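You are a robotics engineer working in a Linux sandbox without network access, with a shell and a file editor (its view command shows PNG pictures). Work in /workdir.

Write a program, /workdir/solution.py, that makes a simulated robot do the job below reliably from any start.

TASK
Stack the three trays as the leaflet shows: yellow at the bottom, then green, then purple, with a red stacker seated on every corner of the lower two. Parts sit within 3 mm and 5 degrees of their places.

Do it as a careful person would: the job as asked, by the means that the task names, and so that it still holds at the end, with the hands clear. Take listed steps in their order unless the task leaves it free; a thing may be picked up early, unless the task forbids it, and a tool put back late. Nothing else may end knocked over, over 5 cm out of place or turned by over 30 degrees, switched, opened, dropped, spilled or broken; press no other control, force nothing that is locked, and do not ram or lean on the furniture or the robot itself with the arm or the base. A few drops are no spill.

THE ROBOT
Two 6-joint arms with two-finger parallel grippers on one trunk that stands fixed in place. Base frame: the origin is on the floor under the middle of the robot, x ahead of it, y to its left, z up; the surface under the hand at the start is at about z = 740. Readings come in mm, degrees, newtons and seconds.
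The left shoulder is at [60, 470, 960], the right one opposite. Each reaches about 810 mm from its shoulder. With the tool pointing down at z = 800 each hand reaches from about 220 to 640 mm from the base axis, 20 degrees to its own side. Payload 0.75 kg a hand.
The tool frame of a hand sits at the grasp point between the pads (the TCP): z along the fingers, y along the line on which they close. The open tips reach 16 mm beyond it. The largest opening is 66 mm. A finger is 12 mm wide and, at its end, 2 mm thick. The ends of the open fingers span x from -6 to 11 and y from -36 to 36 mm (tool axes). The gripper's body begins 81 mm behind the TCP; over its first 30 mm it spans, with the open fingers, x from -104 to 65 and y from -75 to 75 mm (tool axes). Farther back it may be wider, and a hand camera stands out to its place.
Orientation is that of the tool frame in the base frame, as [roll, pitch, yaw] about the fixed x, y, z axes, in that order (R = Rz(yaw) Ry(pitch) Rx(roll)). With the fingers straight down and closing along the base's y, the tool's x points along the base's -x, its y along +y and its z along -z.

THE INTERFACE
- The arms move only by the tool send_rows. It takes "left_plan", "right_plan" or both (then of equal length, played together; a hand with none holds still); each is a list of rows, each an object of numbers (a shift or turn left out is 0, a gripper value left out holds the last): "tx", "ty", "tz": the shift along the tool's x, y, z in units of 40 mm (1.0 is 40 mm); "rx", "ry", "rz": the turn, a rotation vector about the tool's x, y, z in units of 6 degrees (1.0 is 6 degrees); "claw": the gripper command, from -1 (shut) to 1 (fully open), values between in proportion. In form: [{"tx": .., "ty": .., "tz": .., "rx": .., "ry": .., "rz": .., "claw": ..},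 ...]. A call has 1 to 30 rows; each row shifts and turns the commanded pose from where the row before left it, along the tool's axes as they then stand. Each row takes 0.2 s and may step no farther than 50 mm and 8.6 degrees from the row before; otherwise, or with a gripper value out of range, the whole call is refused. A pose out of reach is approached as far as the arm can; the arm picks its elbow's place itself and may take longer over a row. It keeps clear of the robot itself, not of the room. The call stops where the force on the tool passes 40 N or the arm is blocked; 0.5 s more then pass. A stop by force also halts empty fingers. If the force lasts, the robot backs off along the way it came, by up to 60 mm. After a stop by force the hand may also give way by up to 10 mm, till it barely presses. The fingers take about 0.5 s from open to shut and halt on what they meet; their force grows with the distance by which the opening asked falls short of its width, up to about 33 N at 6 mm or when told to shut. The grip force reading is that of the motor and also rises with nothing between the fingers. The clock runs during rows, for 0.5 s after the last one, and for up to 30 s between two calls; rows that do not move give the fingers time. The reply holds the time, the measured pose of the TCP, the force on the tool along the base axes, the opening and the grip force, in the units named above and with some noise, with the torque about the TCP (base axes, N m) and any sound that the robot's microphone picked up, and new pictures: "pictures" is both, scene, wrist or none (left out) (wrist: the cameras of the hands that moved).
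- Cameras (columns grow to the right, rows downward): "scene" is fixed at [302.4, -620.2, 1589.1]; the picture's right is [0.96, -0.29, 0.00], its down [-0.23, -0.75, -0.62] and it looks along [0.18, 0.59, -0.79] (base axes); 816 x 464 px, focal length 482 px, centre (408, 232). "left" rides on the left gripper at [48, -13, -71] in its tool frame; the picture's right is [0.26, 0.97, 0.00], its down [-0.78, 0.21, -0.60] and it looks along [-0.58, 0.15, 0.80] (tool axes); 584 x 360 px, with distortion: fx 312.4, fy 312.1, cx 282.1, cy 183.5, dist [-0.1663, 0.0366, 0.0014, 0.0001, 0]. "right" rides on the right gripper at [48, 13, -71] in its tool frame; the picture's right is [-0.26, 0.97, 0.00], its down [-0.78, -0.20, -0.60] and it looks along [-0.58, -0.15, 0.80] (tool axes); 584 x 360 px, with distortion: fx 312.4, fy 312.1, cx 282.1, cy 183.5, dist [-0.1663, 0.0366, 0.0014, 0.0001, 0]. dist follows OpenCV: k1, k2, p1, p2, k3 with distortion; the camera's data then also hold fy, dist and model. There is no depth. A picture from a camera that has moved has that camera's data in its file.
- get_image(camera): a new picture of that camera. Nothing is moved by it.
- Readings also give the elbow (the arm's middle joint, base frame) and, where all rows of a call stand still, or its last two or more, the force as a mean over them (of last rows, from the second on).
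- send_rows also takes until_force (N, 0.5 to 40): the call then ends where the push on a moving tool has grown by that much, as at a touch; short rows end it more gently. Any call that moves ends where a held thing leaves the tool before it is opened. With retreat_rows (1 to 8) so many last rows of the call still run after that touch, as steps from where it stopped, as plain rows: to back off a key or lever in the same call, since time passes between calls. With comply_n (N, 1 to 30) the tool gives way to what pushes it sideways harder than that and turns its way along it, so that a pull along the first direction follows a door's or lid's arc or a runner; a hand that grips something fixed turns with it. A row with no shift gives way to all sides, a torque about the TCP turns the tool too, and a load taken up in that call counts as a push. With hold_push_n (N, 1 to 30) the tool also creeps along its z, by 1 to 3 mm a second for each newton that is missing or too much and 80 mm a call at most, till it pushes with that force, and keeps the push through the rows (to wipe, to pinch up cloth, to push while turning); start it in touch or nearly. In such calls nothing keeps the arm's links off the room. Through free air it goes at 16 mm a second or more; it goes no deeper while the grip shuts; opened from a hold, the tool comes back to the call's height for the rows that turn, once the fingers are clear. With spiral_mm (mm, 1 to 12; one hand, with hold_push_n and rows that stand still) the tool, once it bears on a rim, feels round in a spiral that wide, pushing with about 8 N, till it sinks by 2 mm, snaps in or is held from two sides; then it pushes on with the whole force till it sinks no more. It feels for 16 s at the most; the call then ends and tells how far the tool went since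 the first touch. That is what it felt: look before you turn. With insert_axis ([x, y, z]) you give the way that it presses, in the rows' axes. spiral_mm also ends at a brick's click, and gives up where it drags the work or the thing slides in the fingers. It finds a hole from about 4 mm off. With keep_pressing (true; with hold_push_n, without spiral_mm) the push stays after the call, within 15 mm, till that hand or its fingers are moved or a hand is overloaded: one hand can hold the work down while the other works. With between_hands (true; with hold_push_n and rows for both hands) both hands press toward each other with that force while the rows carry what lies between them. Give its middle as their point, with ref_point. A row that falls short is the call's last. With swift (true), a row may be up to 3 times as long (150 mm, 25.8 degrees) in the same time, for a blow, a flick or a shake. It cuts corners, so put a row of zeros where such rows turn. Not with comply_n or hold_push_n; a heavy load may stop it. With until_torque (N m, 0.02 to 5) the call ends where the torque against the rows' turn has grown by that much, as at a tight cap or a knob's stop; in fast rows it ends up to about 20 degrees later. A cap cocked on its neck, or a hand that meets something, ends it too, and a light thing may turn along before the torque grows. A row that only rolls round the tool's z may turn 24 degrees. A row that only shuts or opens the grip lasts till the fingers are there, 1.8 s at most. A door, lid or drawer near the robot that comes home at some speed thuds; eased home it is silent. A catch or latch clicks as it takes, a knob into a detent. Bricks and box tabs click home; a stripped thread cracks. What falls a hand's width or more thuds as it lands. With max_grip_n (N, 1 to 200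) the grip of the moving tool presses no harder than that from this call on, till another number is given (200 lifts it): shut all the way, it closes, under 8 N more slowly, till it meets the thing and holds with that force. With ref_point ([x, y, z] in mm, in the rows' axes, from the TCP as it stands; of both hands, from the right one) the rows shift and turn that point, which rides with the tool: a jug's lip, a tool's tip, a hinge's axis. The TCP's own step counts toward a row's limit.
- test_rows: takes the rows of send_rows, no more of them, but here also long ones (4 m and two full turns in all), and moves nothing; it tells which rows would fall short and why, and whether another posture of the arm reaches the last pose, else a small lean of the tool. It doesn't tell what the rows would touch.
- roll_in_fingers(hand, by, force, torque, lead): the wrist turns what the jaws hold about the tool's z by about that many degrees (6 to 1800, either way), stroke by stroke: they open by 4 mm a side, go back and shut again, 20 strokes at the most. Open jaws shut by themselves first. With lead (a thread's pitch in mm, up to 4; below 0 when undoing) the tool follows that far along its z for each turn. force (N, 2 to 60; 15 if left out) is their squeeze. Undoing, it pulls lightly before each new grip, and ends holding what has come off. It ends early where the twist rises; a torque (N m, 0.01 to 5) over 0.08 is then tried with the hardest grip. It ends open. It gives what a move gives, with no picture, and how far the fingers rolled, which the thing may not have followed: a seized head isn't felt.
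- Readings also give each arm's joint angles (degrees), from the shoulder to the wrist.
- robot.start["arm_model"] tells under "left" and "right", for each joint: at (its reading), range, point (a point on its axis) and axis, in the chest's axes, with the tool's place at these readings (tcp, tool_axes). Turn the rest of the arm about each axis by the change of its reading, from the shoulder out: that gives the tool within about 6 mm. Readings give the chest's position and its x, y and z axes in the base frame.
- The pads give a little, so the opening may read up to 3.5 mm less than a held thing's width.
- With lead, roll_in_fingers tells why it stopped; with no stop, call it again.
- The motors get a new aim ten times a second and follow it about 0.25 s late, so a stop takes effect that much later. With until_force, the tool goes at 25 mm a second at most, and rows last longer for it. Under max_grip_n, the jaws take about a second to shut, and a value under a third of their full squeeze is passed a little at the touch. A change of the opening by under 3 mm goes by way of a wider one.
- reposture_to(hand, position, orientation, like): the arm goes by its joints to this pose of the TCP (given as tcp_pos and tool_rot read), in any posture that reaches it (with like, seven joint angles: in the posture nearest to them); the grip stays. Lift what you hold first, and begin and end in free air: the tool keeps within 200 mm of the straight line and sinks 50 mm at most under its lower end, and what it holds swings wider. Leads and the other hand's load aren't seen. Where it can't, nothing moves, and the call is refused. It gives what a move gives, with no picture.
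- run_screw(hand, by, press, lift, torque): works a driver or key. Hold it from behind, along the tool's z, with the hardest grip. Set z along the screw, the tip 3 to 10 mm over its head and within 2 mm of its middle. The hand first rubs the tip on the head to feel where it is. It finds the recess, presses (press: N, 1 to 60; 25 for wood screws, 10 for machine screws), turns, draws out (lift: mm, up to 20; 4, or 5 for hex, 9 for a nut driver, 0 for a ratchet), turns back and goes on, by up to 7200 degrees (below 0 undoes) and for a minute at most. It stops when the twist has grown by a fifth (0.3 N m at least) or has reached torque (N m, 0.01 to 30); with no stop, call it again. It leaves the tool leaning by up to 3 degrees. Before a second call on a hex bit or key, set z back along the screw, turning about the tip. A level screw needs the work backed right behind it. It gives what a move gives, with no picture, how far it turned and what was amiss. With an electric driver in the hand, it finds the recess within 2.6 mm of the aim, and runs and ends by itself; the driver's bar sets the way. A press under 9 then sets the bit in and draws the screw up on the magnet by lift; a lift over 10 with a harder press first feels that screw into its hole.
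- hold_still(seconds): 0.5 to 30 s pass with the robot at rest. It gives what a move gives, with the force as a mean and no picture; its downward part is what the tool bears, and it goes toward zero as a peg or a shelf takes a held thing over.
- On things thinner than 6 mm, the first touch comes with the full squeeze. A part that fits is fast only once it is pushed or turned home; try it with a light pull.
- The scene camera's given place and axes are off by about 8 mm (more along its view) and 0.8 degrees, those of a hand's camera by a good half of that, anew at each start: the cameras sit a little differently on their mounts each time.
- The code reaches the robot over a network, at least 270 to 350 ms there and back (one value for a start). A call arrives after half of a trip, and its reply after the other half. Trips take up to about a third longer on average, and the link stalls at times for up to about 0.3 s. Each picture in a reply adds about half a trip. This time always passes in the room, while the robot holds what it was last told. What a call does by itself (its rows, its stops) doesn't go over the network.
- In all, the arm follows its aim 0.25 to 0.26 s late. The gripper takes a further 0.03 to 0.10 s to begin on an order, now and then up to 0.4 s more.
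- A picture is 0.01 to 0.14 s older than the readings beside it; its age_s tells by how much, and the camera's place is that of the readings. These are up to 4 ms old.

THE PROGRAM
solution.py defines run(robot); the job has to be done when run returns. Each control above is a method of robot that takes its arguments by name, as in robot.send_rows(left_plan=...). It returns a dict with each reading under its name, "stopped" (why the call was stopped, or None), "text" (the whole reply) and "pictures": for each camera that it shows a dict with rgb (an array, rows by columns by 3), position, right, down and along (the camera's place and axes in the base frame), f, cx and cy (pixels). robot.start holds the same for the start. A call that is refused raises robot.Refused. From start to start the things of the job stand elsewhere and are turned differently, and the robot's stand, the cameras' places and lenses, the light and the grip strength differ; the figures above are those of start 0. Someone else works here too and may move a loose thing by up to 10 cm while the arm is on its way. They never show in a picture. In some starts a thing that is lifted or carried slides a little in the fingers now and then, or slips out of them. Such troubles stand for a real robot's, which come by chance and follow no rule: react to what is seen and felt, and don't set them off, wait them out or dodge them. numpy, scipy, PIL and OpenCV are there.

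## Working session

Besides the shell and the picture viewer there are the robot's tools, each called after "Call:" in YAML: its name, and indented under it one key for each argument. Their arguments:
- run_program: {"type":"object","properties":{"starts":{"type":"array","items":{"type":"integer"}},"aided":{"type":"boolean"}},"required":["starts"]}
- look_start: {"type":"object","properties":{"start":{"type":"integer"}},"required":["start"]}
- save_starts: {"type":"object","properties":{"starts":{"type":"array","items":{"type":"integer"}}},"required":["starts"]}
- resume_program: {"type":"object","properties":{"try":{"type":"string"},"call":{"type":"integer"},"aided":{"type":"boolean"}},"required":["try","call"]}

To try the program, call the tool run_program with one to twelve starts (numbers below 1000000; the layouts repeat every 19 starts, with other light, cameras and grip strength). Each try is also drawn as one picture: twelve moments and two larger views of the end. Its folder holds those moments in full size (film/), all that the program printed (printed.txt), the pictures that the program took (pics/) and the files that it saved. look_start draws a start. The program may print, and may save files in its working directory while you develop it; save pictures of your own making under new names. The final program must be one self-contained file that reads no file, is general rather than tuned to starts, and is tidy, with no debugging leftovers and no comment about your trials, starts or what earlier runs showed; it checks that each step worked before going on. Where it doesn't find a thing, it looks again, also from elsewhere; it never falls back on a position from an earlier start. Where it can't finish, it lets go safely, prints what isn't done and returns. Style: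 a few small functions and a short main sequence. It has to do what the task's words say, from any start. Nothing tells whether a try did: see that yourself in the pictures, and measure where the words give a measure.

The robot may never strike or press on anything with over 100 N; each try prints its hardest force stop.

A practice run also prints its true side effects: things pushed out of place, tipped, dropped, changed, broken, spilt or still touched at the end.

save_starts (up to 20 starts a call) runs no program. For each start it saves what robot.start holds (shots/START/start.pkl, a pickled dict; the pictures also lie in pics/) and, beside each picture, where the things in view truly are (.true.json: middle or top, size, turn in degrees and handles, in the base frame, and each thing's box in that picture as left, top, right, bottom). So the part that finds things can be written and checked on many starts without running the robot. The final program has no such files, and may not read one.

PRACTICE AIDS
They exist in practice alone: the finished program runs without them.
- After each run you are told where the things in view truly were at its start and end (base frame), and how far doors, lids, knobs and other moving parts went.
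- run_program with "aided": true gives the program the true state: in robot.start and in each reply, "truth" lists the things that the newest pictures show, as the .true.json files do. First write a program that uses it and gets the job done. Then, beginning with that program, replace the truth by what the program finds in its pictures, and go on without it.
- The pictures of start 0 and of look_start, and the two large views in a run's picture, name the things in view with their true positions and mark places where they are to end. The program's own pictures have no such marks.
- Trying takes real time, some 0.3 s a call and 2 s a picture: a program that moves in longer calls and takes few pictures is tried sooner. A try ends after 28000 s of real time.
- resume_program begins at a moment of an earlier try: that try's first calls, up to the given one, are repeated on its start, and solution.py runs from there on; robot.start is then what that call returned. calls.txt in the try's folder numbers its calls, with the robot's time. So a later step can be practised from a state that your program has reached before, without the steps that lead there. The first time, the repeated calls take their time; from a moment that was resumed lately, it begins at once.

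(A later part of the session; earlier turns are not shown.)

```bash
cd /workdir && cat src/c_arm.py src/d_plan.py
```

```text
# ---------------------------------------------------------------- driving an arm

ROUGH = np.array([2.0, 2.0, 2.5, 2.0, 2.0, 2.0])      # tolerances on a pose's shift and turn
FINE = np.array([0.6, 0.6, 4.0, 1.8, 1.8, 1.2])
FLAT = np.array([0.9, 0.9, 4.0, 0.9, 1.1, 0.4])
SHOULDER_PITCH = np.eye(6)[1]


def friction(q, laden):
    """How far the command must lead each joint to move it backward, and forward."""
    heights = (forward((0, 0, 0), q + np.eye(7, 6)) @ shift(-12, 0, -110))[:, 2, 3]
    weight = (heights[:6] - heights[6]) * (1.3 if laden else 1)
    sag = weight * [0, 0.155, 0.08, 0.33, 0.33, 0]
    stick = [0.14, 0.72, 0.42, 0.2, 0.24, 0.25] + abs(weight) * [0, 0.052, 0, 0, 0, 0]
    return sag - stick, sag + stick


def strides(poses, mm, degrees):
    """The lengths of the steps between poses, in units of the given shift or turn."""
    steps = np.array([gap(A, B) for A, B in zip(poses, poses[1:])])
    return np.maximum(norm(steps[:, :3], axis=1) / mm, norm(steps[:, 3:], axis=1) / degrees)


class Arm:
    """An arm with soft joints. joints and reading are as read; q and pose are corrected."""

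    def __init__(self, robot, side):
        start, picture = robot.start, robot.start["pictures"][side]
        self.robot, self.side, self.sign = robot, side, 1 if side == "left" else -1
        self.mirror = np.array([-self.sign, 1, 1, -self.sign, 1, -self.sign])
        self.shoulder = np.round(start["chest position"]) + start["arm_model"][side]["point"][1]
        self.errors, self.load, self.grip = np.zeros(12), None, np.eye(4)
        self.note(start)
        camera = shift(*picture["position"])
        camera[:3, :3] = np.c_[picture["right"], picture["down"], picture["along"]]
        self.mount = twist(untwist(inv(self.reading) @ camera))
        self.anchor()

    @property
    def q(self):
        return self.joints + self.errors[:6]

    @property
    def pose(self):
        return self.corrected(self.joints, self.reading, self.errors[:6])

    @property
    def held(self):
        """The pose of the load, or of the tool if the hand is empty."""
        return self.pose @ self.grip

    @property
    def has_tray(self):
        return self.load is not None and self.load.shape is TRAY

    def corrected(self, joints, reading, offsets):
        return forward(self.shoulder, joints + offsets) @ inv(forward(self.shoulder, joints)) @ reading

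    def note(self, reply):
        self.joints = np.delete(reply[self.side + "_joint angles"], 2) * self.mirror
        self.reading = tool_reading(reply, self.side)
        self.width = reply[self.side + "_gripper_width"]

    def anchor(self):
        """Rows are relative to the commanded pose, so set that to a known one that holds the arm here."""
        self.aim = self.joints + np.mean(friction(self.q, self.has_tray), 0)
        M = forward(self.shoulder, self.aim)
        angles = np.degrees([np.arctan2(M[2, 1], M[2, 2]), -np.arcsin(M[2, 0])]).tolist() + [yaw_of(M)]
        with suppress(self.robot.Refused):
            self.note(self.robot.reposture_to(hand=self.side, position=M[:3, 3].tolist(), orientation=angles,
                                              like=np.insert(self.aim * self.mirror, 2, 0).tolist()))

    def view(self):
        return View(self, self.send([{"tz": 0}], pictures="wrist")["pictures"][self.side])

    def send(self, rows, **options):
        for first in range(0, len(rows), 30):
            try:
                reply = self.robot.send_rows(**{self.side + "_plan": rows[first:first + 30]}, **options)
            except self.robot.Refused as refusal:
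                raise Setback(f"a move was refused: {refusal}") from refusal
            self.note(reply)
            if reply["stopped"] or "out of reach" in reply["text"]:
                self.anchor()
            if reply["stopped"]:
                raise Setback(reply["stopped"])
        return reply

    def fingers(self, opening):
        self.send([{"claw": 2 * opening / WIDE_OPEN - 1}])

    def play(self, aims, opening=None):
        """Command these joint angles one after the other, as rows of allowed length."""
        path = [self.aim]
        for aim in aims:
            count = int(strides(forward(self.shoulder, np.array([path[-1], aim])), 48, 8.3)[0]) + 1
            path += list(np.linspace(path[-1], aim, count + 1)[1:])
        self.aim, poses = path[-1], forward(self.shoulder, np.array(path))
        steps = [untwist(inv(A) @ B) / [40, 40, 40, 6, 6, 6] for A, B in zip(poses, poses[1:])]
        rows = [dict(zip(("tx", "ty", "tz", "rx", "ry", "rz"), step.tolist())) for step in steps]
        if opening:
            rows[0]["claw"] = 2 * opening / WIDE_OPEN - 1
        self.send(rows)

    def follow(self, path, opening=None):
        """Pass through the joint angles, leading each joint by its friction."""
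        lead, aims = self.aim - self.joints, []
        for before, q in zip([self.q, *path], path):
            way = np.sign(q - before) * (abs(q - before) > 0.02)
            short = np.where(way < 0, *friction(q, self.has_tray)) - lead
            lead += short * np.where(way * short > 0, 1, np.minimum(abs(q - before) / 10, 1))
            aims.append(q - self.errors[:6] + lead)
        self.play(aims, opening)

    def glide(self, path, mm, degrees, **options):
        """Follow a finely drawn path at so much a row, starting and ending at half that pace."""
        way = np.r_[0, np.cumsum(strides(forward(self.shoulder, path), mm, degrees) + 1e-6)]
        marks = np.cumsum([0.5] + [1] * int(way[-1]) + [0.5])
        self.follow(np.array([np.interp(marks / marks[-1], way / way[-1], q) for q in path.T]).T, **options)

    def joints_for(self, poses, like):
        """For each tool pose the joint angles nearest to like."""
        options = like + (inverse(self.shoulder, poses) - like + 180) % 360 - 180
        if np.isnan(options).any():
            raise Setback(f"a pose is out of the {self.side} arm's reach")
        return options[abs(options - like).sum(-1).argmin(0), np.arange(len(poses))]

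    def line(self, goal, mm=15, **options):
        """Move the load (or the empty tool) straight to the goal."""
        here = self.held
        poses = np.array([nudged(here, share * gap(here, goal)) for share in np.linspace(0, 1, 9)])
        path = self.joints_for(poses @ inv(self.grip), self.q)
        self.glide(path - path[0] + self.q, mm, 4, **options)

    def joint_change(self, nudge, tolerance):
        """How the joints give the load a nudge: without the sticky shoulder and elbow if that will do."""
        here = forward(self.shoulder, self.q) @ self.grip
        effect = jacobian(lambda q: gap(here, forward(self.shoulder, q) @ self.grip) / tolerance, self.q)
        for free in ([1, 0, 0, 1, 1, 1], [1, 1, 0, 1, 1, 1], [1] * 6):
            rows = effect * free
            change = np.linalg.solve(rows.T @ rows + 0.03 * np.eye(6), rows.T @ (nudge / tolerance))
            if abs(nudge / tolerance - rows @ change).max() < 0.6:
                break
        return change

    def step(self, goal, tolerance):
        """One small move of the load (or the empty tool) toward the goal."""
        change = self.joint_change(gap(self.held, goal) * [0.7, 0.7, 1, 0.8, 0.8, 0.8], tolerance)
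        backward, onward = np.array(friction(self.q, self.has_tray)) - (self.aim - self.joints)
        slack = np.maximum(onward - 0.3, 0) * (change > 0.1) + np.minimum(backward + 0.3, 0) * (change < -0.1)
        self.play([self.aim + change + slack * [0, 1, 1, 0, 0, 0]])

    def sinking(self):
        """The nudge that the load gets when the shoulder alone lets it down by a degree."""
        return gap(*forward(self.shoulder, np.array([self.q, self.q + SHOULDER_PITCH])) @ self.grip)

    def sink(self, z, presses):
        """Let the load down to a height, or lightly onto what it meets.

        Only the shoulder moves, so that the load keeps to one line however the joints stick."""
        for press in presses:
            change = (z - self.held[2, 3]) / self.sinking()[2]
            slack = friction(self.q, self.has_tray)[1][1] - (self.aim - self.joints)[1]
            if change > 0.12:
                change = min(change + max(slack - 0.2, 0.1), change + slack + press)
                self.play([self.aim + share * change * SHOULDER_PITCH for share in (0.4, 0.7, 1)])

    def stir(self, middle, radius):
        """Move the load once round a small level circle about the middle."""
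        circle = [radius * turn(2, angle)[:2, 0] for angle in range(0, 361, 40)] + [(0, 0)]
        self.play([self.aim + self.joint_change(np.array([x, y, 0, 0, 0, 0]), FINE * [1, 1, 2, 2, 2, 1])
                   for x, y in circle + gap(self.held, middle)[:2]])

    def settle(self, goal, tolerance, tries=5):
        """Step till the readings show the load (or the empty tool) at the goal."""
        for _ in range(tries):
            if (abs(gap(self.held, goal)) < tolerance).all():
                return
            self.step(goal, tolerance)

    def above(self, mouth, height):
        """The pose, so much higher, from which the load would sink through the mouth."""
        way = self.sinking()
        return nudged(mouth, way / way[2] * height)

    def line_up(self, mouth, tolerance):
        """Step till the load is about to sink through the mouth."""
        for _ in range(7):
            goal = self.above(mouth, np.clip(self.held[2, 3] - mouth[2, 3], 3, 6))
            if (abs(gap(self.held, goal)) < tolerance).all():
                return
            self.step(goal, tolerance)


# ---------------------------------------------------------------- things and the room they take

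Shape = namedtuple("Shape", "middle half balls grasps grasp_costs opening widths")
BACK_OFF, LIFT, ASIDE = 65, 45, 38
TOWARD_CAMERA = np.array([0.56, 0, -0.83])      # from the fingertips, in the tool's axes


def pinch(lean, depth):
    """The tool leaning about its closing line, with the fingertips so deep beyond the origin."""
    return turn(1, lean) @ DOWN @ shift(-2.5, 0, depth - 16)


def stacker_shape():
    sides = [(turn(2, yaw), 0) for yaw in (0, 90, 180, 270)] + [(turn(0, 90), 8), (turn(0, -90), 8)]
    grasps, costs = zip(*[(side @ pinch(lean, depth), cost + extra) for side, cost in sides
                          for lean in np.arange(-180, 180, 11.25) for depth, extra in ((8, 0), (1, 2))])
    balls = np.array(list(product((-7, 7), (-7, 7), (-11, 11), [13])))
    return Shape(np.eye(4), (17, 17, 21.5), balls, np.array(grasps), np.array(costs), 50, (27, 48))


def tray_shape():
    walls = [(turn(2, yaw) @ shift(y=RIM[yaw % 180 == 0]), 30 * (yaw % 180 > 0)) for yaw in (0, 90, 180, 270)]
    grasps, costs = zip(*[(wall @ turn(2, flip) @ shift(z=abs(lean) / 12 - 10) @ pinch(lean, 0), cost + abs(lean) / 12)
                          for wall, cost in walls for flip in (0, 180) for lean in range(-40, 41, 8)])
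    balls = np.array(list(product(np.linspace(-110, 110, 11), np.linspace(-65, 65, 7), [-10], [10])))
    return Shape(shift(z=-10), np.divide(TRAY_SIZE, 2), balls, np.array(grasps), np.array(costs), 12, (1.2, 8))


STACKER, TRAY = stacker_shape(), tray_shape()
SEATS = np.array([shift(x * (RIM[0] - SEAT_INSET), y * (RIM[1] - SEAT_INSET), SEAT_RISE) @ turn(2, yaw)
                  for x, y, yaw in ((-1, -1, 0), (1, -1, 90), (1, 1, 180), (-1, 1, 270))])


class Thing:
    def __init__(self, name, shape, pose):
        self.name, self.shape, self.pose, self.home = name, shape, pose, pose


class Cell:
    """What is known of the table. level counts the trays that are in place on the yellow one."""

    def __init__(self, robot):
        self.left, self.right = self.arms = Arm(robot, "left"), Arm(robot, "right")
        self.mat, self.site, self.trays, self.loose = None, None, {}, []
        self.level, self.seated = 0, set()
        self.known, self.surveys, self.sitings = False, 0, 0
        self.last_pick, self.failed_picks = np.eye(4), []

    @property
    def top(self):
        return self.trays[COLOURS[self.level]]

    @property
    def coming(self):
        return self.trays[COLOURS[self.level + 1]]

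    def build_up(self):
        """The next tray is in its place."""
        place = flat(self.top.pose) @ shift(z=TRAY_PITCH)
        self.level, self.seated = self.level + 1, set()
        self.top.pose = place

    def other(self, arm):
        return self.right if arm is self.left else self.left

    def things(self, but=None):
        """Boxes (pose, half size) around the trays and stackers."""
        return ([(thing.pose @ thing.shape.middle, thing.shape.half)
                 for thing in [*self.trays.values(), *self.loose] if thing is not but]
                + [(self.top.pose @ SEATS[corner], STACKER.half) for corner in self.seated])

    def strays(self):
        """The loose trays that lie over the stack."""
        above = [(self.top.pose @ shift(z=70), (RIM[0] + 8, RIM[1] + 8, 55))]
        return [tray for tray in map(self.trays.get, COLOURS[self.level + 1:])
                if clearance(tray.pose[None], TRAY.balls, above)[0] < 2]

    def hindrances(self):
        """The loose stackers that lie in a tray or so near a seat that the fingers have no room."""
        boxes = ([(tray.pose @ shift(z=40), (*RIM, 50)) for tray in self.trays.values()]
                 + [(self.top.pose @ SEATS[corner], (42, 42, 21)) for corner in set(range(4)) - self.seated])
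        return [stacker for stacker in self.loose if clearance(stacker.pose[None], STACKER.balls, boxes)[0] < 0]

    def fixtures(self):
        """Boxes for the table with its boards, the trunk, the leaflet behind the mat and side walls."""
        x, y = self.mat[:2, 3] if self.mat is not None else WORK_MIDDLE
        return [(shift(z=BOARD_Z - 506), (2000, 2000, 500)), (np.eye(4), (200, 700, 845)),
                (shift(x + 165, y, TABLE_Z) @ turn(1, 25) @ shift(100, 0, 160), (100, 260, 170)),
                (shift(y=1140), (2000, 500, 2000)), (shift(y=-1140), (2000, 500, 2000))]


def hand_balls(opening):
    """Balls (x, y, z, radius) that fill the fingers, the gripper's body, its cameras and the wrist."""
    finger = [(-1, 15, 1.5), (7, 15, 1.5), (-3, 8, 2.5), (8, 8, 2.5), (-4, 0, 4), (8, 0, 4), (-6, -10, 7),
              (8, -10, 7), (-9, -25, 12), (8, -25, 12), (-13, -46, 18), (13, -46, 18)]
    return np.array([(x, side * (opening / 2 + 0.9 * r), z, r) for x, z, r in finger for side in (-1, 1)]
                    + list(product((-9, 12), (-60, -30, 0, 30, 60), [-94], [26]))
                    + list(product([51], (-14, 14), [-80], [22]))
                    + list(product((-98, -72), (-10, 10), (-114, -128), [29]))
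                    + list(product([-7], [0], (-145, -200), [42])))


def hand_boxes(arm):
    return [(arm.pose @ shift(z=-32), (25, 55, 48)), (arm.pose @ shift(-24, 0, -150), (90, 75, 80))]


def clearance(poses, balls, boxes):
    """For each pose of a body of balls, its least distance from the boxes."""
    points, least = act(poses, balls[:, :3]).astype("f4"), np.full(len(poses), 99.0)
    for pose, half in boxes:
        beyond = abs(act(inv(pose).astype("f4"), points)) - np.array(half, "f4")
        least = np.minimum(least, (norm(np.maximum(beyond, 0), axis=-1) - balls[:, 3]).min(-1))
    return least


# ---------------------------------------------------------------- planning

Move = namedtuple("Move", "arm thing grasp place final")
MOVE_COST = 4.0


def hovering(tools, rise, peering=False):
    """The tool poses raised; if peering, so that the camera sees past the fingers where they were."""
    tools = shift(z=rise) @ tools
    if peering:
        tools[..., :2, 3] += rise * tools[..., :2, :3] @ TOWARD_CAMERA - ASIDE * unit(tools[..., :2, 0])
    return tools


def strain(arm, q):
    """The cost of being near the joints' limits or a straight wrist; inf beyond them."""
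    q = q - arm.errors[:6]
    room = np.concatenate([np.minimum(q - JOINT_LOW, JOINT_HIGH - q), abs(q[..., 4:5]) - 10], -1)
    cost = (np.clip(1 - room / [10, 10, 10, 20, 12, 20, 20], 0, 1) ** 2).sum(-1)
    return np.where((room > 0).all(-1), 5 * cost + (q[..., 3] / 130) ** 2 + (q[..., 5] / 220) ** 2, np.inf)


def tool_costs(arm, tools, opening, boxes, peering=False):
    """How awkward it is to come to each tool pose and to leave it, and the joint angles there."""
    costs, joints = np.full(tools.shape[:-2], np.inf), np.zeros(tools.shape[:-2] + (6,))
    steep = tools[..., 2, 2] < -0.5
    tools = tools[steep]
    stations = np.array([tools, tools @ shift(z=-BACK_OFF), hovering(tools, LIFT, peering)])
    q = inverse(arm.shoulder, stations)
    effort = np.where(np.ptp(q, axis=1).max(-1) < 50, strain(arm, q).max(1), np.inf)
    joints[steep], effort = q[effort.argmin(0), 0, np.arange(len(tools))], effort.min(0)
    reached = np.isfinite(effort)
    room = clearance(tools[reached], hand_balls(opening), boxes)
    effort[reached] += np.where(room > -1, 3 * np.clip(1 - room / 5, 0, 2) ** 2, np.inf)
    costs[steep] = effort + 20 * (1 + tools[:, 2, 2]) ** 2
    return costs, joints


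def posture(arm, tool):
    """The least awkward joint angles for a tool pose."""
    q = np.nan_to_num(inverse(arm.shoulder, np.array([tool, tool @ shift(z=-BACK_OFF)])))
    return q[np.minimum(strain(arm, q), 99).sum(1).argmin(), 0]


def free_places(cell, thing, places):
    return places[clearance(places, thing.shape.balls, cell.things(but=thing)) > 6]


def plan_move(cell, things, goals, rests):
    """The first move of the cheapest way to bring one of the things to a goal.

    On the way it may be set down at the rests, to be gripped anew or by the other hand."""
    shape = things[0].shape

    def costs(poses, but, peering=False):
        tools, boxes = poses[:, None] @ shape.grasps, cell.fixtures() + cell.things(but)
        return np.stack([tool_costs(arm, tools, shape.opening, boxes, peering)[0] for arm in cell.arms], 1)

    def nearest(poses):
        return min(things, key=lambda thing: norm(poses[:, :3, 3] - thing.pose[:3, 3], axis=1).min(initial=999))

    if not len(goals):
        raise Setback(f"found no free place for the {things[0].name}")
    rests = free_places(cell, nearest(rests), rests)
    at_goal, at_rest = costs(goals, nearest(goals), shape is STACKER), costs(rests, nearest(rests))
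    if shape is STACKER:
        cameras = np.stack([goals[:, None] @ shape.grasps @ arm.mount for arm in cell.arms], 1)
        at_goal += 10 * (1 + cameras[..., 2, 2])
    onward = np.full(len(rests), np.inf)
    for _ in range(4):
        by_place = np.concatenate([at_goal, at_rest + onward[:, None, None]]) + shape.grasp_costs
        onward = MOVE_COST + (1.2 * at_rest + by_place.min(0)).min((1, 2))
    options = []
    for thing in things:
        skews = np.array([0, -15, 15, -30, 30] if shape is STACKER else [0])
        starts = np.array([nudged(thing.pose, [0, 0, 0, 0, 0, skew]) for skew in skews])
        total = costs(starts, thing) + by_place.min(0) + abs(skews)[:, None, None]
        for tool in cell.failed_picks:
            total += 5 * (abs(starts[:, None, None] @ shape.grasps - tool) < (0.25, 0.25, 0.25, 10)).all((-1, -2))
        start, arm, grasp = np.unravel_index(total.argmin(), total.shape)
        place = by_place[:, arm, grasp].argmin()
        options.append((total.min() - 2 * (tilt_of(thing.pose) > 60),
                        Move(cell.arms[arm], thing, inv(thing.pose) @ starts[start] @ shape.grasps[grasp],
                             np.concatenate([goals, rests])[place], place < len(goals))))
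    cost, move = min(options, key=lambda option: option[0])
    if np.isinf(cost):
        raise Setback(f"found no way to move the {things[0].name}")
    return move


def choose_site(cell):
    """Where the yellow tray should stand: on the mat, clear of other things, and drawn in so that
    the hands reach its corners. After many tries it keeps nearer to the mat's middle."""
    x, y = cell.mat[:2, 3]
    yaw, daring = np.clip(yaw_of(cell.mat) % 180, 86, 94), np.clip(1.75 - cell.sitings / 4, 0, 1)
    offsets = daring * np.array(list(product(range(-45, 6, 5), range(-25, 26, 5))))
    sites = np.array([shift(x + dx, y + dy, MAT_Z + TRAY_SIZE[2]) @ turn(2, yaw) for dx, dy in offsets])
    crowding = np.maximum(18 - clearance(sites, TRAY.balls, cell.things(but=cell.top)), 0)
    wish = np.clip(0.5 * (470 - x), -45, 0), np.clip(-y, -25, 25)
    cell.site = sites[(norm(offsets - wish, axis=1) + 4 * crowding).argmin()]


def well_sited(cell):
    """Whether the yellow tray stands flat, near its site, with its corners no harder to reach."""
    site, pose = cell.site, cell.top.pose
    here, there = (max(min(apart(tray @ seat, shift(*arm.shoulder)) for arm in cell.arms) for seat in SEATS)
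                   for tray in (pose, site))
    off = gap(facing(pose, site), site)
    slack = 1.5 if cell.seated else 1
    return (here < max(there, 645) + 10 * slack ** 2 and norm(off[:3]) < 40 * slack
            and abs(off[5]) < 12 * slack and tilt_of(pose) < 2 * slack)


def stacker_rests(cell, asides=(-60, 0, 60)):
    """Poses for a stacker on the bare table in front of the mat."""
    x, y = cell.site[:2, 3]
    return np.array([shift(x - 140, y + aside, TABLE_Z + abs(face[2, :3]) @ STACKER.half) @ turn(2, yaw) @ face
                     for aside in asides for yaw in range(0, 360, 20) for face in RESTING_FACES[:5]])


def tray_rests(cell, tray):
    """Level poses for a tray, on the mat for the yellow one and where they were found for the others."""
    spots = ([cell.site[:3, 3], cell.mat[:3, 3] + [0, 0, TRAY_SIZE[2]]] if tray is cell.trays["yellow"]
             else [np.r_[tray.home[:2, 3] + [x, y], BOARD_Z + TRAY_SIZE[2]] for x in (0, -25, 25) for y in (0, -25, 25)])
    return np.array([shift(*spot) @ turn(2, yaw_of(tray.home) + yaw) for spot in spots for yaw in range(0, 360, 10)])
```

```bash
cd /workdir && cat src/e_move.py src/f_job.py; cat ed.py
```

```text
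# ---------------------------------------------------------------- getting about

def levelled(arm, path):
    """The path with the wrist turned so that a carried tray leans no more than at its ends."""
    wrists = forward(arm.shoulder, path) @ shift(z=-HAND)
    ups = (wrists @ arm.grip)[:, :3, 2]
    rightings = np.degrees(np.cross(ups, np.linspace(ups[0], ups[-1], len(path))))
    wrists = np.array([nudged(wrist, np.r_[0, 0, 0, by]) for wrist, by in zip(wrists, rightings)])
    return arm.joints_for(wrists @ shift(z=HAND), path)


def travel(cell, arm, goal, **options):
    """Go to the joint angles in the lowest arch that keeps the hand and its load clear."""
    shares = np.linspace(0, 1, 31)[:, None]
    arch = np.minimum(4 * np.minimum(shares, 1 - shares), 1)
    boxes = cell.fixtures() + cell.things(but=arm.load) + hand_boxes(cell.other(arm))
    paths = []
    for rise, wait in product((0, 3, 6, 10, 15, 22, 30), (0, 0.2)):
        progress = np.clip((shares - wait) / (1 - 2 * wait), 0, 1)
        path = arm.q + progress * (goal - arm.q) + rise * arch * [0, -1, 0.3, 0, 0, 0]
        path = levelled(arm, levelled(arm, path)) if arm.has_tray else path
        tools = forward(arm.shoulder, path)
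        room = clearance(tools, hand_balls(arm.width), boxes)
        if arm.load:
            room = np.minimum(room, clearance(tools @ arm.grip, arm.load.shape.balls, boxes))
        wanted = np.interp(shares[:, 0], (0, 0.25, 0.75, 1), np.minimum((room[0] - 2, 30, 30, room[-1] - 2), 30))
        paths.append((min((room - wanted).min(), 0), path))
    pace = (28, 5) if arm.has_tray else (45, 8)
    arm.glide(max(paths, key=lambda item: item[0])[1], *pace, **options)


def park(cell, arm):
    """Draw the hand back to its own side."""
    if arm.sign * arm.pose[1, 3] < 280 or arm.pose[2, 3] < 900:
        travel(cell, arm, np.array([-25 * arm.sign, 5, 100, 0, 75, np.clip(arm.q[5], -90, 90)]))


def go_to(cell, arm, tool, like, **options):
    """Take the tool to a pose by any way, after getting the other hand out of it."""
    other = cell.other(arm)
    if other.sign * (other.pose[1, 3] - tool[1, 3]) < 380:
        park(cell, other)
    travel(cell, arm, arm.joints_for(tool[None], like)[0], **options)


# ---------------------------------------------------------------- looking round

GAZES = np.array([turn(2, bearing) @ turn(1, slant) @ turn(2, roll) @ DOWN @ turn(0, -10)
                  for slant in (4, 17, 30, 43) for bearing in range(0, 360, 30) for roll in range(0, 360, 20)])
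VANTAGES = [(0, 0, 1), (-1, -1, 2), (-1, 1, 2)]
TRAY_LEANS = [np.eye(4)] + [turn(axis, angle) for axis in (0, 1) for angle in (-28, -14, 14, 28)]
TIPPINGS = np.array([shift(-11, -11, -17) @ turn(2, yaw) @ turn(1, angle) @ turn(2, -yaw) @ shift(11, 11, 22)
                     for yaw in (0, 45, 90) for angle in (-20, 20)])
CALIBRATION_LOOKS = [(310, (0, 60, -100)), (240, (35, 75, -55)), (320, (-35, 45, -15)),
                     (240, (-30, 85, 25)), (320, (35, 40, 65)), (260, (0, 70, 105))]
SURVEY_SPOTS = [(400, 10), (620, -10), (620, -160), (480, -160), (340, -160), (340, -310), (480, -310),
                (620, -310), (620, -460), (480, -460), (340, -460),
                (420, 130), (600, 150), (590, 280), (380, 280), (380, 420), (590, 420)]


def look(cell, target, distance=330, arm=None, wrist=None, outward=(0, 0, 1)):
    """A view of the target from about the outward direction, or with the wrist's joints as given."""
    arm = arm or (cell.left if target[1] > 30 else cell.right)
    tools = shift(*target) @ GAZES @ turn(0, 10) @ shift(z=-distance) @ turn(0, -10) @ inv(arm.mount)
    q = inverse(arm.shoulder, tools)[0]
    room = clearance(tools, hand_balls(WIDE_OPEN), cell.fixtures() + cell.things())
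    cost = np.where(room > 25, strain(arm, q), np.inf)
    if wrist:
        cost += norm(np.nan_to_num(q[:, 3:] - wrist * arm.mirror[3:]), axis=1) / 10
    else:
        cost += 8 * norm(GAZES[:, :3, :3] @ turn(0, 10)[:3, 2] + unit(np.array(outward)), axis=1)
        cost += norm(np.nan_to_num(q - arm.q), axis=1) / 60
    if np.isinf(cost.min()):
        raise Unreachable("found no place to look from")
    go_to(cell, arm, tools[cost.argmin()], q[cost.argmin()], opening=WIDE_OPEN)
    return arm.view()


def spot_tray(views, colour, leans=TRAY_LEANS[:1]):
    """The best fit of a tray in the views that show most of its colour, or None."""
    heights = BOARD_Z + 15 + TRAY_PITCH * np.arange(COLOURS.index(colour) + 1)
    views = sorted(views, key=lambda view: -view.mask[colour].sum())[:3]
    fits = [find_tray(view, colour, heights, leans) for view in views]
    return max(filter(None, fits), key=lambda fit: fit.sides + fit.support, default=None)


def search_tray(cell, views, colour):
    """The pose of a tray, or None; where the views do not show all of it, look at it from more sides."""
    fit = spot_tray(views, colour)
    plan = sum(plan_map(view, colour, BOARD_Z + 30) for view in views)
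    patch = best_rectangle(np.clip(plan, -0.2, 1), TRAY_SIZE, BOARD_Z + 30, step=15)[0]
    for outward in VANTAGES:
        if patch is None or (fit and fit.sides == 4):
            break
        with suppress(Unreachable):
            views.append(look(cell, patch[:3, 3], 350, outward=outward))
            fit = spot_tray(views[-1:], colour, TRAY_LEANS) or fit
    return fit and fit.pose


def calibrate_arms(cell):
    """Look at the yellow tray in many postures to learn how the readings err; find the mat too."""
    park(cell, cell.right)
    fits = (spot_tray([look(cell, (*spot, BOARD_Z), 370, cell.left if spot[1] > -30 else None)], "yellow")
            for spot in [WORK_MIDDLE] + SURVEY_SPOTS)
    first = next(filter(None, fits), None)
    if first is None:
        raise Setback("the yellow tray is nowhere to be seen")
    target, views = (*first.pose[:2, 3], BOARD_Z), []
    for arm in cell.arms:
        views += [look(cell, target, distance, arm, wrist) for distance, wrist in CALIBRATION_LOOKS]
    sightings = [(view, "yellow", fit) for view in views for fit in [spot_tray([view], "yellow")] if fit]
    agreeing = [view.arm for (view, _, _), misfit in zip(sightings, sightings and calibrate(cell.arms, sightings))
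                if misfit < 5]
    if min(agreeing.count(arm) for arm in cell.arms) < 5:
        raise Setback("the views of the yellow tray do not agree")
    for view in views:
        view.camera = view.camera_with(view.arm.errors)
    cell.mat = find_mat(views)
    if cell.mat is None:
        raise Setback("the mat is nowhere to be seen")


def covered(view, mask, pose):
    """The share of a stacker's core that the mask covers."""
    return sample(mask, view.project(act(pose, 0.8 * STACKER.balls[:, :3])), 1).mean()


def sits(view, seat):
    """Whether the view shows a stacker down on this seat; outlines against one beneath it do not count."""
    if covered(view, view.mask["red"] | view.blind, seat) < 0.8:
        return False
    view, corners = copy(view), act(seat, EDGE_POINTS)
    if seat[2, 3] > BOARD_Z + TRAY_PITCH:
        beneath = grown(view.outline(corners - [0, 0, TRAY_PITCH]), 3) & grown(~view.outline(corners), 1)
        view.blind = view.blind | grown(~grown(~(beneath & view.mask["red"]), 1), 4)
    tipped = fit_stackers([view], seat @ TIPPINGS, (6, 4, 3, 2), (3, 3, 3, 6, 6, 4))[0]
    level = fit_stackers([view], [seat], (6, 4, 3, 2), (2, 2, 0.4, 0.4, 0.4, 2))[0]
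    if tipped.score > level.score + 20 and tilt_of(tipped.pose) > 13:
        return False
    return level.support > 0.35 and (abs(gap(level.pose, seat)) < (4, 4, 3, 4, 4, 5)).all()


def rests_on(tray, place):
    """Whether a tray is down between the fences."""
    return abs(act(inv(place) @ facing(tray, place), RIM_CORNERS) - RIM_CORNERS).max() < 4


def make_sure(cell, views, fit):
    """Look closely at a doubtful stacker till it is plain which way round it lies; None if it is none."""
    for outward in VANTAGES[::-1]:
        if fit.lead > 10 and fit.support > 0.62:
            break
        point = fit.pose[:3, 3]
        with suppress(Unreachable):
            views.append(look(cell, point, 220, outward=outward))
            fit = locate_stacker(best_views(views, point, 5), point)
    return fit if fit.lead > 4 and fit.support > 0.52 else None


def survey_trays(cell, views):
    """Update the poses of the trays from the top down, as far as they are not covered."""
    for level, colour in reversed(list(enumerate(COLOURS))):
        if level < cell.level or (level == cell.level and colour in cell.trays and cell.strays()):
            return
        pose = search_tray(cell, views, colour)
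        if pose is None:
            raise Setback(f"the {colour} tray is nowhere to be seen")
        tray = cell.trays.setdefault(colour, Thing(f"{colour} tray", TRAY, pose))
        tray.pose = facing(pose, tray.pose)
        heights = act(pose, RIM_CORNERS)[:, 2] - (MAT_Z + TRAY_SIZE[2] + TRAY_PITCH)
        if level == cell.level == 1 and abs(heights).max() > 7:
            cell.level, cell.seated = 0, set(range(4))


def survey_stackers(cell, views):
    """Sort the stackers in view into seated and loose ones, leaving out those under a tray."""
    seats = cell.top.pose @ SEATS
    if not cell.strays():
        votes = [[sits(view, seat) for view in best_views(views, seat[:3, 3], 3)] for seat in seats]
        cell.seated = {corner for corner, ayes in enumerate(votes) if sum(ayes) > 0.4 * len(ayes)}
    taken = [seats[corner] for corner in cell.seated] + list(shift(z=-TRAY_PITCH) @ seats) * cell.level
    fits = [make_sure(cell, views, fit) for fit in find_stackers(views)
            if all(apart(fit.pose, seat) > 25 for seat in taken)
            and (fit.lead > 12 or (abs(fit.pose[:2, 3]) < (750, 560)).all())]
    cell.loose = [Thing("stacker", STACKER, fit.pose) for fit in fits if fit]


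def survey(cell):
    """Look over the whole table, each time from another side."""
    outward = np.add(VANTAGES[cell.surveys % len(VANTAGES)], (0, 0, 2))
    cell.surveys += 1
    if cell.mat is None:
        calibrate_arms(cell)
    views = [look(cell, (*spot, BOARD_Z), outward=outward) for spot in SURVEY_SPOTS]
    survey_trays(cell, views)
    survey_stackers(cell, views)
    if cell.site is None:
        choose_site(cell)
    cell.known = True


# ---------------------------------------------------------------- handling things

LYING_DOUBT = (8, 8, 0.7, 0.4, 0.4, 8)      # of the pose of a thing that can only have slid


def seen_pose(view, thing, guess, doubt, sides=2):
    """The pose of a thing that should be near the guess; a setback if the view does not show it there."""
    if thing.shape is TRAY:
        fit = fit_tray(view, guess, (min(doubt[0], 8) + 4, 5, 4), doubt)
        found = fit.sides >= sides and (fit.support > 0.6 or not sides)
    else:
        guesses = [nudged(guess, [0, 0, 0, 0, 0, yaw]) for yaw in (0, -15, 15)]
        fit = fit_stackers([view], guesses, (8, 6, 4, 3, 2, 1.5), doubt)[0]
        found = fit.support > 0.5
    if not found:
        raise Setback(f"the {thing.name} is not where it should be")
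    return fit.pose


def check_grip(arm, view):
    """Measure how a stacker sits in the fingers: as before, slid between the pads, or askew."""
    fits = []
    for axis, angles, doubt, handicap, needed in ((1, [0], (4, 2, 4, 0.4, 0.4, 0.4), 0, 0.45),
                                                  (1, range(-30, 31, 10), (8, 2, 8, 0.4, 10, 0.4), 10, 0.5),
                                                  (2, range(-30, 31, 15), (8, 8, 8, 10, 10, 10), 25, 0.62)):
        guesses = [arm.pose @ nudged(arm.grip, np.eye(6)[3 + axis] * angle) for angle in angles]
        fit = fit_stackers([view], guesses, (7, 5, 3, 2, 1.5, 1.2), doubt, arm.pose)[0]
        if fit.support > needed:
            fits.append(fit._replace(score=fit.score - handicap))
    if not fits:
        raise Setback("the stacker does not show in the fingers")
    arm.grip = inv(arm.pose) @ max(fits, key=lambda fit: fit.score).pose


def pick(cell, move):
    """Look at the thing from close by, grip it, lift it and see that it is held."""
    arm, thing, shape = move.arm, move.thing, move.thing.shape
    tool = thing.pose @ move.grasp
    go_to(cell, arm, tool @ shift(z=-BACK_OFF), posture(arm, tool), opening=WIDE_OPEN)
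    pose = seen_pose(arm.view(), thing, thing.pose, LYING_DOUBT)
    thing.pose, moved = pose, norm(gap(thing.pose, pose)) > 9
    if moved:
        raise Moved(f"the {thing.name} has shifted")
    tool = cell.last_pick = pose @ move.grasp
    arm.line(tool @ shift(z=-25), opening=shape.opening)
    arm.settle(tool @ shift(z=-25), ROUGH)
    arm.line(tool, 10)
    arm.settle(tool, ROUGH, 2)
    if shape is TRAY:
        arm.sink(tool[2, 3] - 3, presses=(0.2, 0.5))
    arm.fingers(0)
    gripped = arm.width
    if not shape.widths[0] < gripped < shape.widths[1]:
        let_go(arm, shape.opening)
        raise Setback(f"the fingers did not get the {thing.name}")
    arm.load, arm.grip = thing, inv(move.grasp)
    arm.line(shift(z=LIFT) @ arm.held)
    if shape is STACKER:
        check_grip(arm, arm.view())
    elif abs(arm.width - gripped) > 0.6:
        raise Setback(f"the {thing.name} is not held fast")


def let_go(arm, opening):
    """Open the fingers and draw them back the way they point."""
    if arm.load:
        arm.load.pose = arm.held
    arm.load, arm.grip = None, np.eye(4)
    arm.fingers(opening)
    arm.line(arm.pose @ shift(z=-BACK_OFF))


def carry(cell, move, rise, peering=False):
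    """Bring the load to so high above its place."""
    arm = move.arm
    go_to(cell, arm, hovering(move.place @ inv(arm.grip), rise, peering), posture(arm, move.place @ move.grasp))


def set_down(cell, move):
    arm, place = move.arm, move.place
    carry(cell, move, 35)
    if not arm.has_tray:
        with suppress(Setback):
            check_grip(arm, arm.view())
    arm.line(shift(z=10) @ place)
    arm.settle(shift(z=8) @ place, 1.5 * ROUGH, 3)
    arm.sink(place[2, 3] - 0.5, presses=(0.2, 0.4))
    let_go(arm, arm.load.shape.opening)


def insert(arm, place, tolerance):
    """Let the load down into its place, feeling round if it catches, and centre it; False if it stays out."""
    arm.line_up(shift(z=MOUTH) @ place, tolerance)
    arm.sink(place[2, 3] + 1, presses=[0.1])
    for radius in (1.5, 2.5):
        if arm.held[2, 3] > place[2, 3] + 6:
            arm.stir(place, radius)
    if arm.held[2, 3] > place[2, 3] + 3:
        arm.sink(place[2, 3] + 1, presses=[0.4])
    off = gap(arm.held, place)
    if off[2] < -5 or norm(off[:2]) > 4:
        return False
    arm.settle(nudged(arm.held, off * [1, 1, 0, 0, 0, 1]), tolerance, 1)
    return True


def peer_at_rim(cell, move):
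    """Hold the stacker above its seat and measure in one picture how it is held and where the rim is."""
    for rise in (LIFT, 2 * LIFT):
        carry(cell, move, rise, peering=True)
        view = move.arm.view()
        check_grip(move.arm, view)
        with suppress(Setback):
            return seen_pose(view, cell.top, cell.top.pose, LYING_DOUBT)
    raise Setback(f"the {cell.top.name} is not where it should be")


def seat_stacker(cell, move, corner):
    """Line the held stacker's slot up with the rim, slip it on and check that it sits."""
    arm, tray = move.arm, cell.top
    for _ in range(4):
        rim = peer_at_rim(cell, move)
        arm.line(arm.above(shift(z=MOUTH) @ rim @ SEATS[corner], 5))
        view = arm.view()
        check_grip(arm, view)
        seat = seen_pose(view, tray, rim, (0.5, 0.5, 0.2, 0.1, 0.1, 0.15), sides=0) @ SEATS[corner]
        if insert(arm, seat, FINE):
            break
        arm.line(shift(z=25) @ arm.held, 8)
    else:
        raise Setback("the stacker does not go onto the rim")
    let_go(arm, STACKER.opening)
    view = arm.view()
    if not sits(view, seen_pose(view, tray, rim, (3, 3, 0.7, 0.4, 0.4, 2), sides=0) @ SEATS[corner]):
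        raise Setback("the stacker does not sit on its corner")
    cell.loose.remove(move.thing)
    cell.seated.add(corner)


def watch_stack(cell, watcher):
    """Turn a hand's camera on the stack, check its four stackers and give the next tray's place."""
    view = look(cell, cell.top.pose[:3, 3] + [0, 0, 28], 340, watcher, outward=(-0.15, watcher.sign, 1.1))
    below = seen_pose(view, cell.top, cell.top.pose, (8, 8, 4, 2, 2, 4), sides=3)
    if not all(sits(view, seat) for seat in below @ SEATS if covered(view, view.blind, seat) < 0.4):
        raise Setback("not all four stackers sit on their corners")
    return flat(below) @ shift(z=TRAY_PITCH)


def watch_grip(arm, watcher):
    """Measure with the other hand's camera how a tray hangs in the fingers, which hide some of its rim."""
    view = watcher.view()
    fingers = [*product((-35, 40), (-6, 6), [16]), *product((-35, 40), (-45, 45), [-70])]
    view.blind |= view.outline(act(arm.pose, np.array(fingers)))
    arm.grip = inv(arm.pose) @ seen_pose(view, arm.load, arm.held, (8, 8, 8, 5, 5, 5), sides=3)


def seat_tray(cell, move):
    """Lower the held tray between the stackers' fences while the other hand's camera watches."""
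    arm, tray, watcher = move.arm, move.thing, cell.other(move.arm)
    place = facing(watch_stack(cell, watcher), move.place)
    above = hovering(place @ move.grasp, 40)
    travel(cell, arm, arm.joints_for(above[None], posture(arm, move.place @ move.grasp))[0])
    for _ in range(3):
        watch_grip(arm, watcher)
        arm.line(arm.above(shift(z=MOUTH) @ place, 8), 10)
        watch_grip(arm, watcher)
        if insert(arm, place, FLAT):
            break
        arm.line(shift(z=25) @ arm.held, 8)
    else:
        raise Setback(f"the {tray.name} does not go between the fences")
    let_go(arm, TRAY.opening)
    if not rests_on(seen_pose(watcher.view(), tray, place, (8, 8, 8, 4, 4, 4), sides=3), place):
        raise Setback(f"the {tray.name} does not sit on its stackers")
    cell.build_up()


# ---------------------------------------------------------------- the job

MOST_STEPS = 55


def move_tray(cell, tray, goals, onto_stack=False):
    """Take a tray one move nearer to one of the goals."""
    goals = np.concatenate([goals, goals @ turn(2, 180)])
    move = plan_move(cell, [tray], goals, tray_rests(cell, tray))
    if move.final and onto_stack:
        watch_stack(cell, cell.other(move.arm))
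        pick(cell, move)
        seat_tray(cell, move)
    else:
        pick(cell, move)
        set_down(cell, move)
        view = look(cell, move.place[:3, 3], 300, move.arm)
        tray.pose = seen_pose(view, tray, move.place, (10, 10, 6, 3, 3, 5), sides=3)


def site_yellow(cell):
    """Take the yellow tray one move nearer to where the stack can be built."""
    choose_site(cell)
    move_tray(cell, cell.top, cell.site[None])
    cell.sitings += 1


def add_stacker(cell):
    """Take a stacker, first any that is in the way, one move nearer to the farthest empty corner."""
    if not cell.loose:
        raise Setback("a stacker is missing")
    corner = max(set(range(4)) - cell.seated, key=lambda i: (cell.top.pose @ SEATS[i])[:2, 3] @ [1, -0.2])
    seat = cell.top.pose @ SEATS[corner]
    move = plan_move(cell, cell.hindrances() or cell.loose, seat[None], stacker_rests(cell))
    pick(cell, move)
    if move.final:
        seat_stacker(cell, move, corner)
    else:
        set_down(cell, move)


def clear_stacker(cell, stacker):
    """Take a spare stacker out of a tray."""
    rests = free_places(cell, stacker, stacker_rests(cell, (-120, -60, 0, 60)))
    move = plan_move(cell, [stacker], rests, rests)
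    pick(cell, move)
    set_down(cell, move)


def clear_tray(cell, tray):
    """Take a tray that lies askew over the stack back to where it was found, unless it is in place."""
    complete = len(cell.seated) == 4 and len(cell.loose) <= 4 * (1 - cell.level)
    if complete and tray is cell.coming and rests_on(tray.pose, flat(cell.top.pose) @ shift(z=TRAY_PITCH)):
        cell.build_up()
    else:
        move_tray(cell, tray, free_places(cell, tray, tray_rests(cell, tray)))
        cell.known = False


def next_step(cell):
    """Do the first thing that is still to be done."""
    if not cell.known:
        survey(cell)
    elif cell.strays():
        clear_tray(cell, cell.strays()[0])
    elif cell.level == 0 and not well_sited(cell):
        site_yellow(cell)
    elif len(cell.seated) < 4:
        add_stacker(cell)
    elif cell.hindrances():
        clear_stacker(cell, cell.hindrances()[0])
    else:
        move_tray(cell, cell.coming, (flat(cell.top.pose) @ shift(z=TRAY_PITCH))[None], onto_stack=True)


def put_aside(cell, arm):
    """Set the load down where it was taken from, or at a free place if it lay askew there."""
    thing = arm.load
    rests = free_places(cell, thing, tray_rests(cell, thing) if arm.has_tray else stacker_rests(cell))
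    places = np.concatenate([[thing.pose], rests])
    costs = tool_costs(arm, places @ inv(arm.grip), thing.shape.opening, cell.fixtures() + cell.things(thing))[0]
    costs += [norm(gap(thing.pose, place)) / 50 for place in places]
    costs[0] = min(costs[0], 50) + 50 * (thing in cell.hindrances() + cell.strays())
    arm.line(shift(z=25) @ arm.held, 10)
    set_down(cell, Move(arm, thing, inv(arm.grip), places[costs.argmin()], False))


def recover(cell):
    """Put down whatever is still held and draw the hands back, ready to look round again."""
    cell.known = False
    cell.failed_picks.append(cell.last_pick)
    for arm in cell.arms:
        with suppress(Setback):
            arm.send([{"tz": 0}])
            arm.anchor()
    for arm in cell.arms:
        with suppress(Setback):
            if arm.load and arm.load.shape.widths[0] < arm.width:
                put_aside(cell, arm)
        with suppress(Setback):
            if arm.load or arm.pose[2, 3] < BOARD_Z + 3 * TRAY_PITCH:
                let_go(arm, arm.load.shape.opening if arm.load else arm.width)


def left_to_do(cell):
    return ([f"{4 - len(cell.seated)} stackers on the {COLOURS[cell.level]} tray"] * (len(cell.seated) < 4)
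            + ["the green tray", "4 stackers on the green tray", "the purple tray"][2 * cell.level:])


def run(robot):
    cv2.setNumThreads(1)
    cell = Cell(robot)
    for _ in range(MOST_STEPS):
        try:
            next_step(cell)
        except Moved as change:
            print("Planning anew:", change)
        except Setback as setback:
            print("Setback:", setback)
            recover(cell)
        if cell.level == 2:
            break
    for arm in cell.arms:
        with suppress(Setback):
            park(cell, arm)
    print("The trays are stacked." if cell.level == 2 else "Not in place: " + ", ".join(left_to_do(cell)))
import glob
def rep(a,b,n=1):
    hits=0
    for p in sorted(glob.glob('/workdir/src/*.py')):
        s=open(p).read();k=s.count(a)
        if k: hits+=k;open(p,'w').write(s.replace(a,b))
    if hits!=n and n: print('!! hits',hits,a[:70])
def redef(name,text):
    """replace a top-level def or method"""
    import re
    for p in sorted(glob.glob('/workdir/src/*.py')):
        L=open(p).read().split('\n')
        for i,l in enumerate(L):
            m=re.match(r'( *)def '+name+r'\(',l)
            if m:
                j=i+1
                while j<len(L) and (not L[j].strip() or len(L[j])-len(L[j].lstrip())>len(m[1])): j+=1
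                while not L[j-1].strip(): j-=1
                if not text:
                    while j<len(L) and not L[j].strip(): j+=1
                L[i:j]=text.strip('\n').split('\n') if text else [];open(p,'w').write('\n'.join(L));return
    print('!! no def',name)
```

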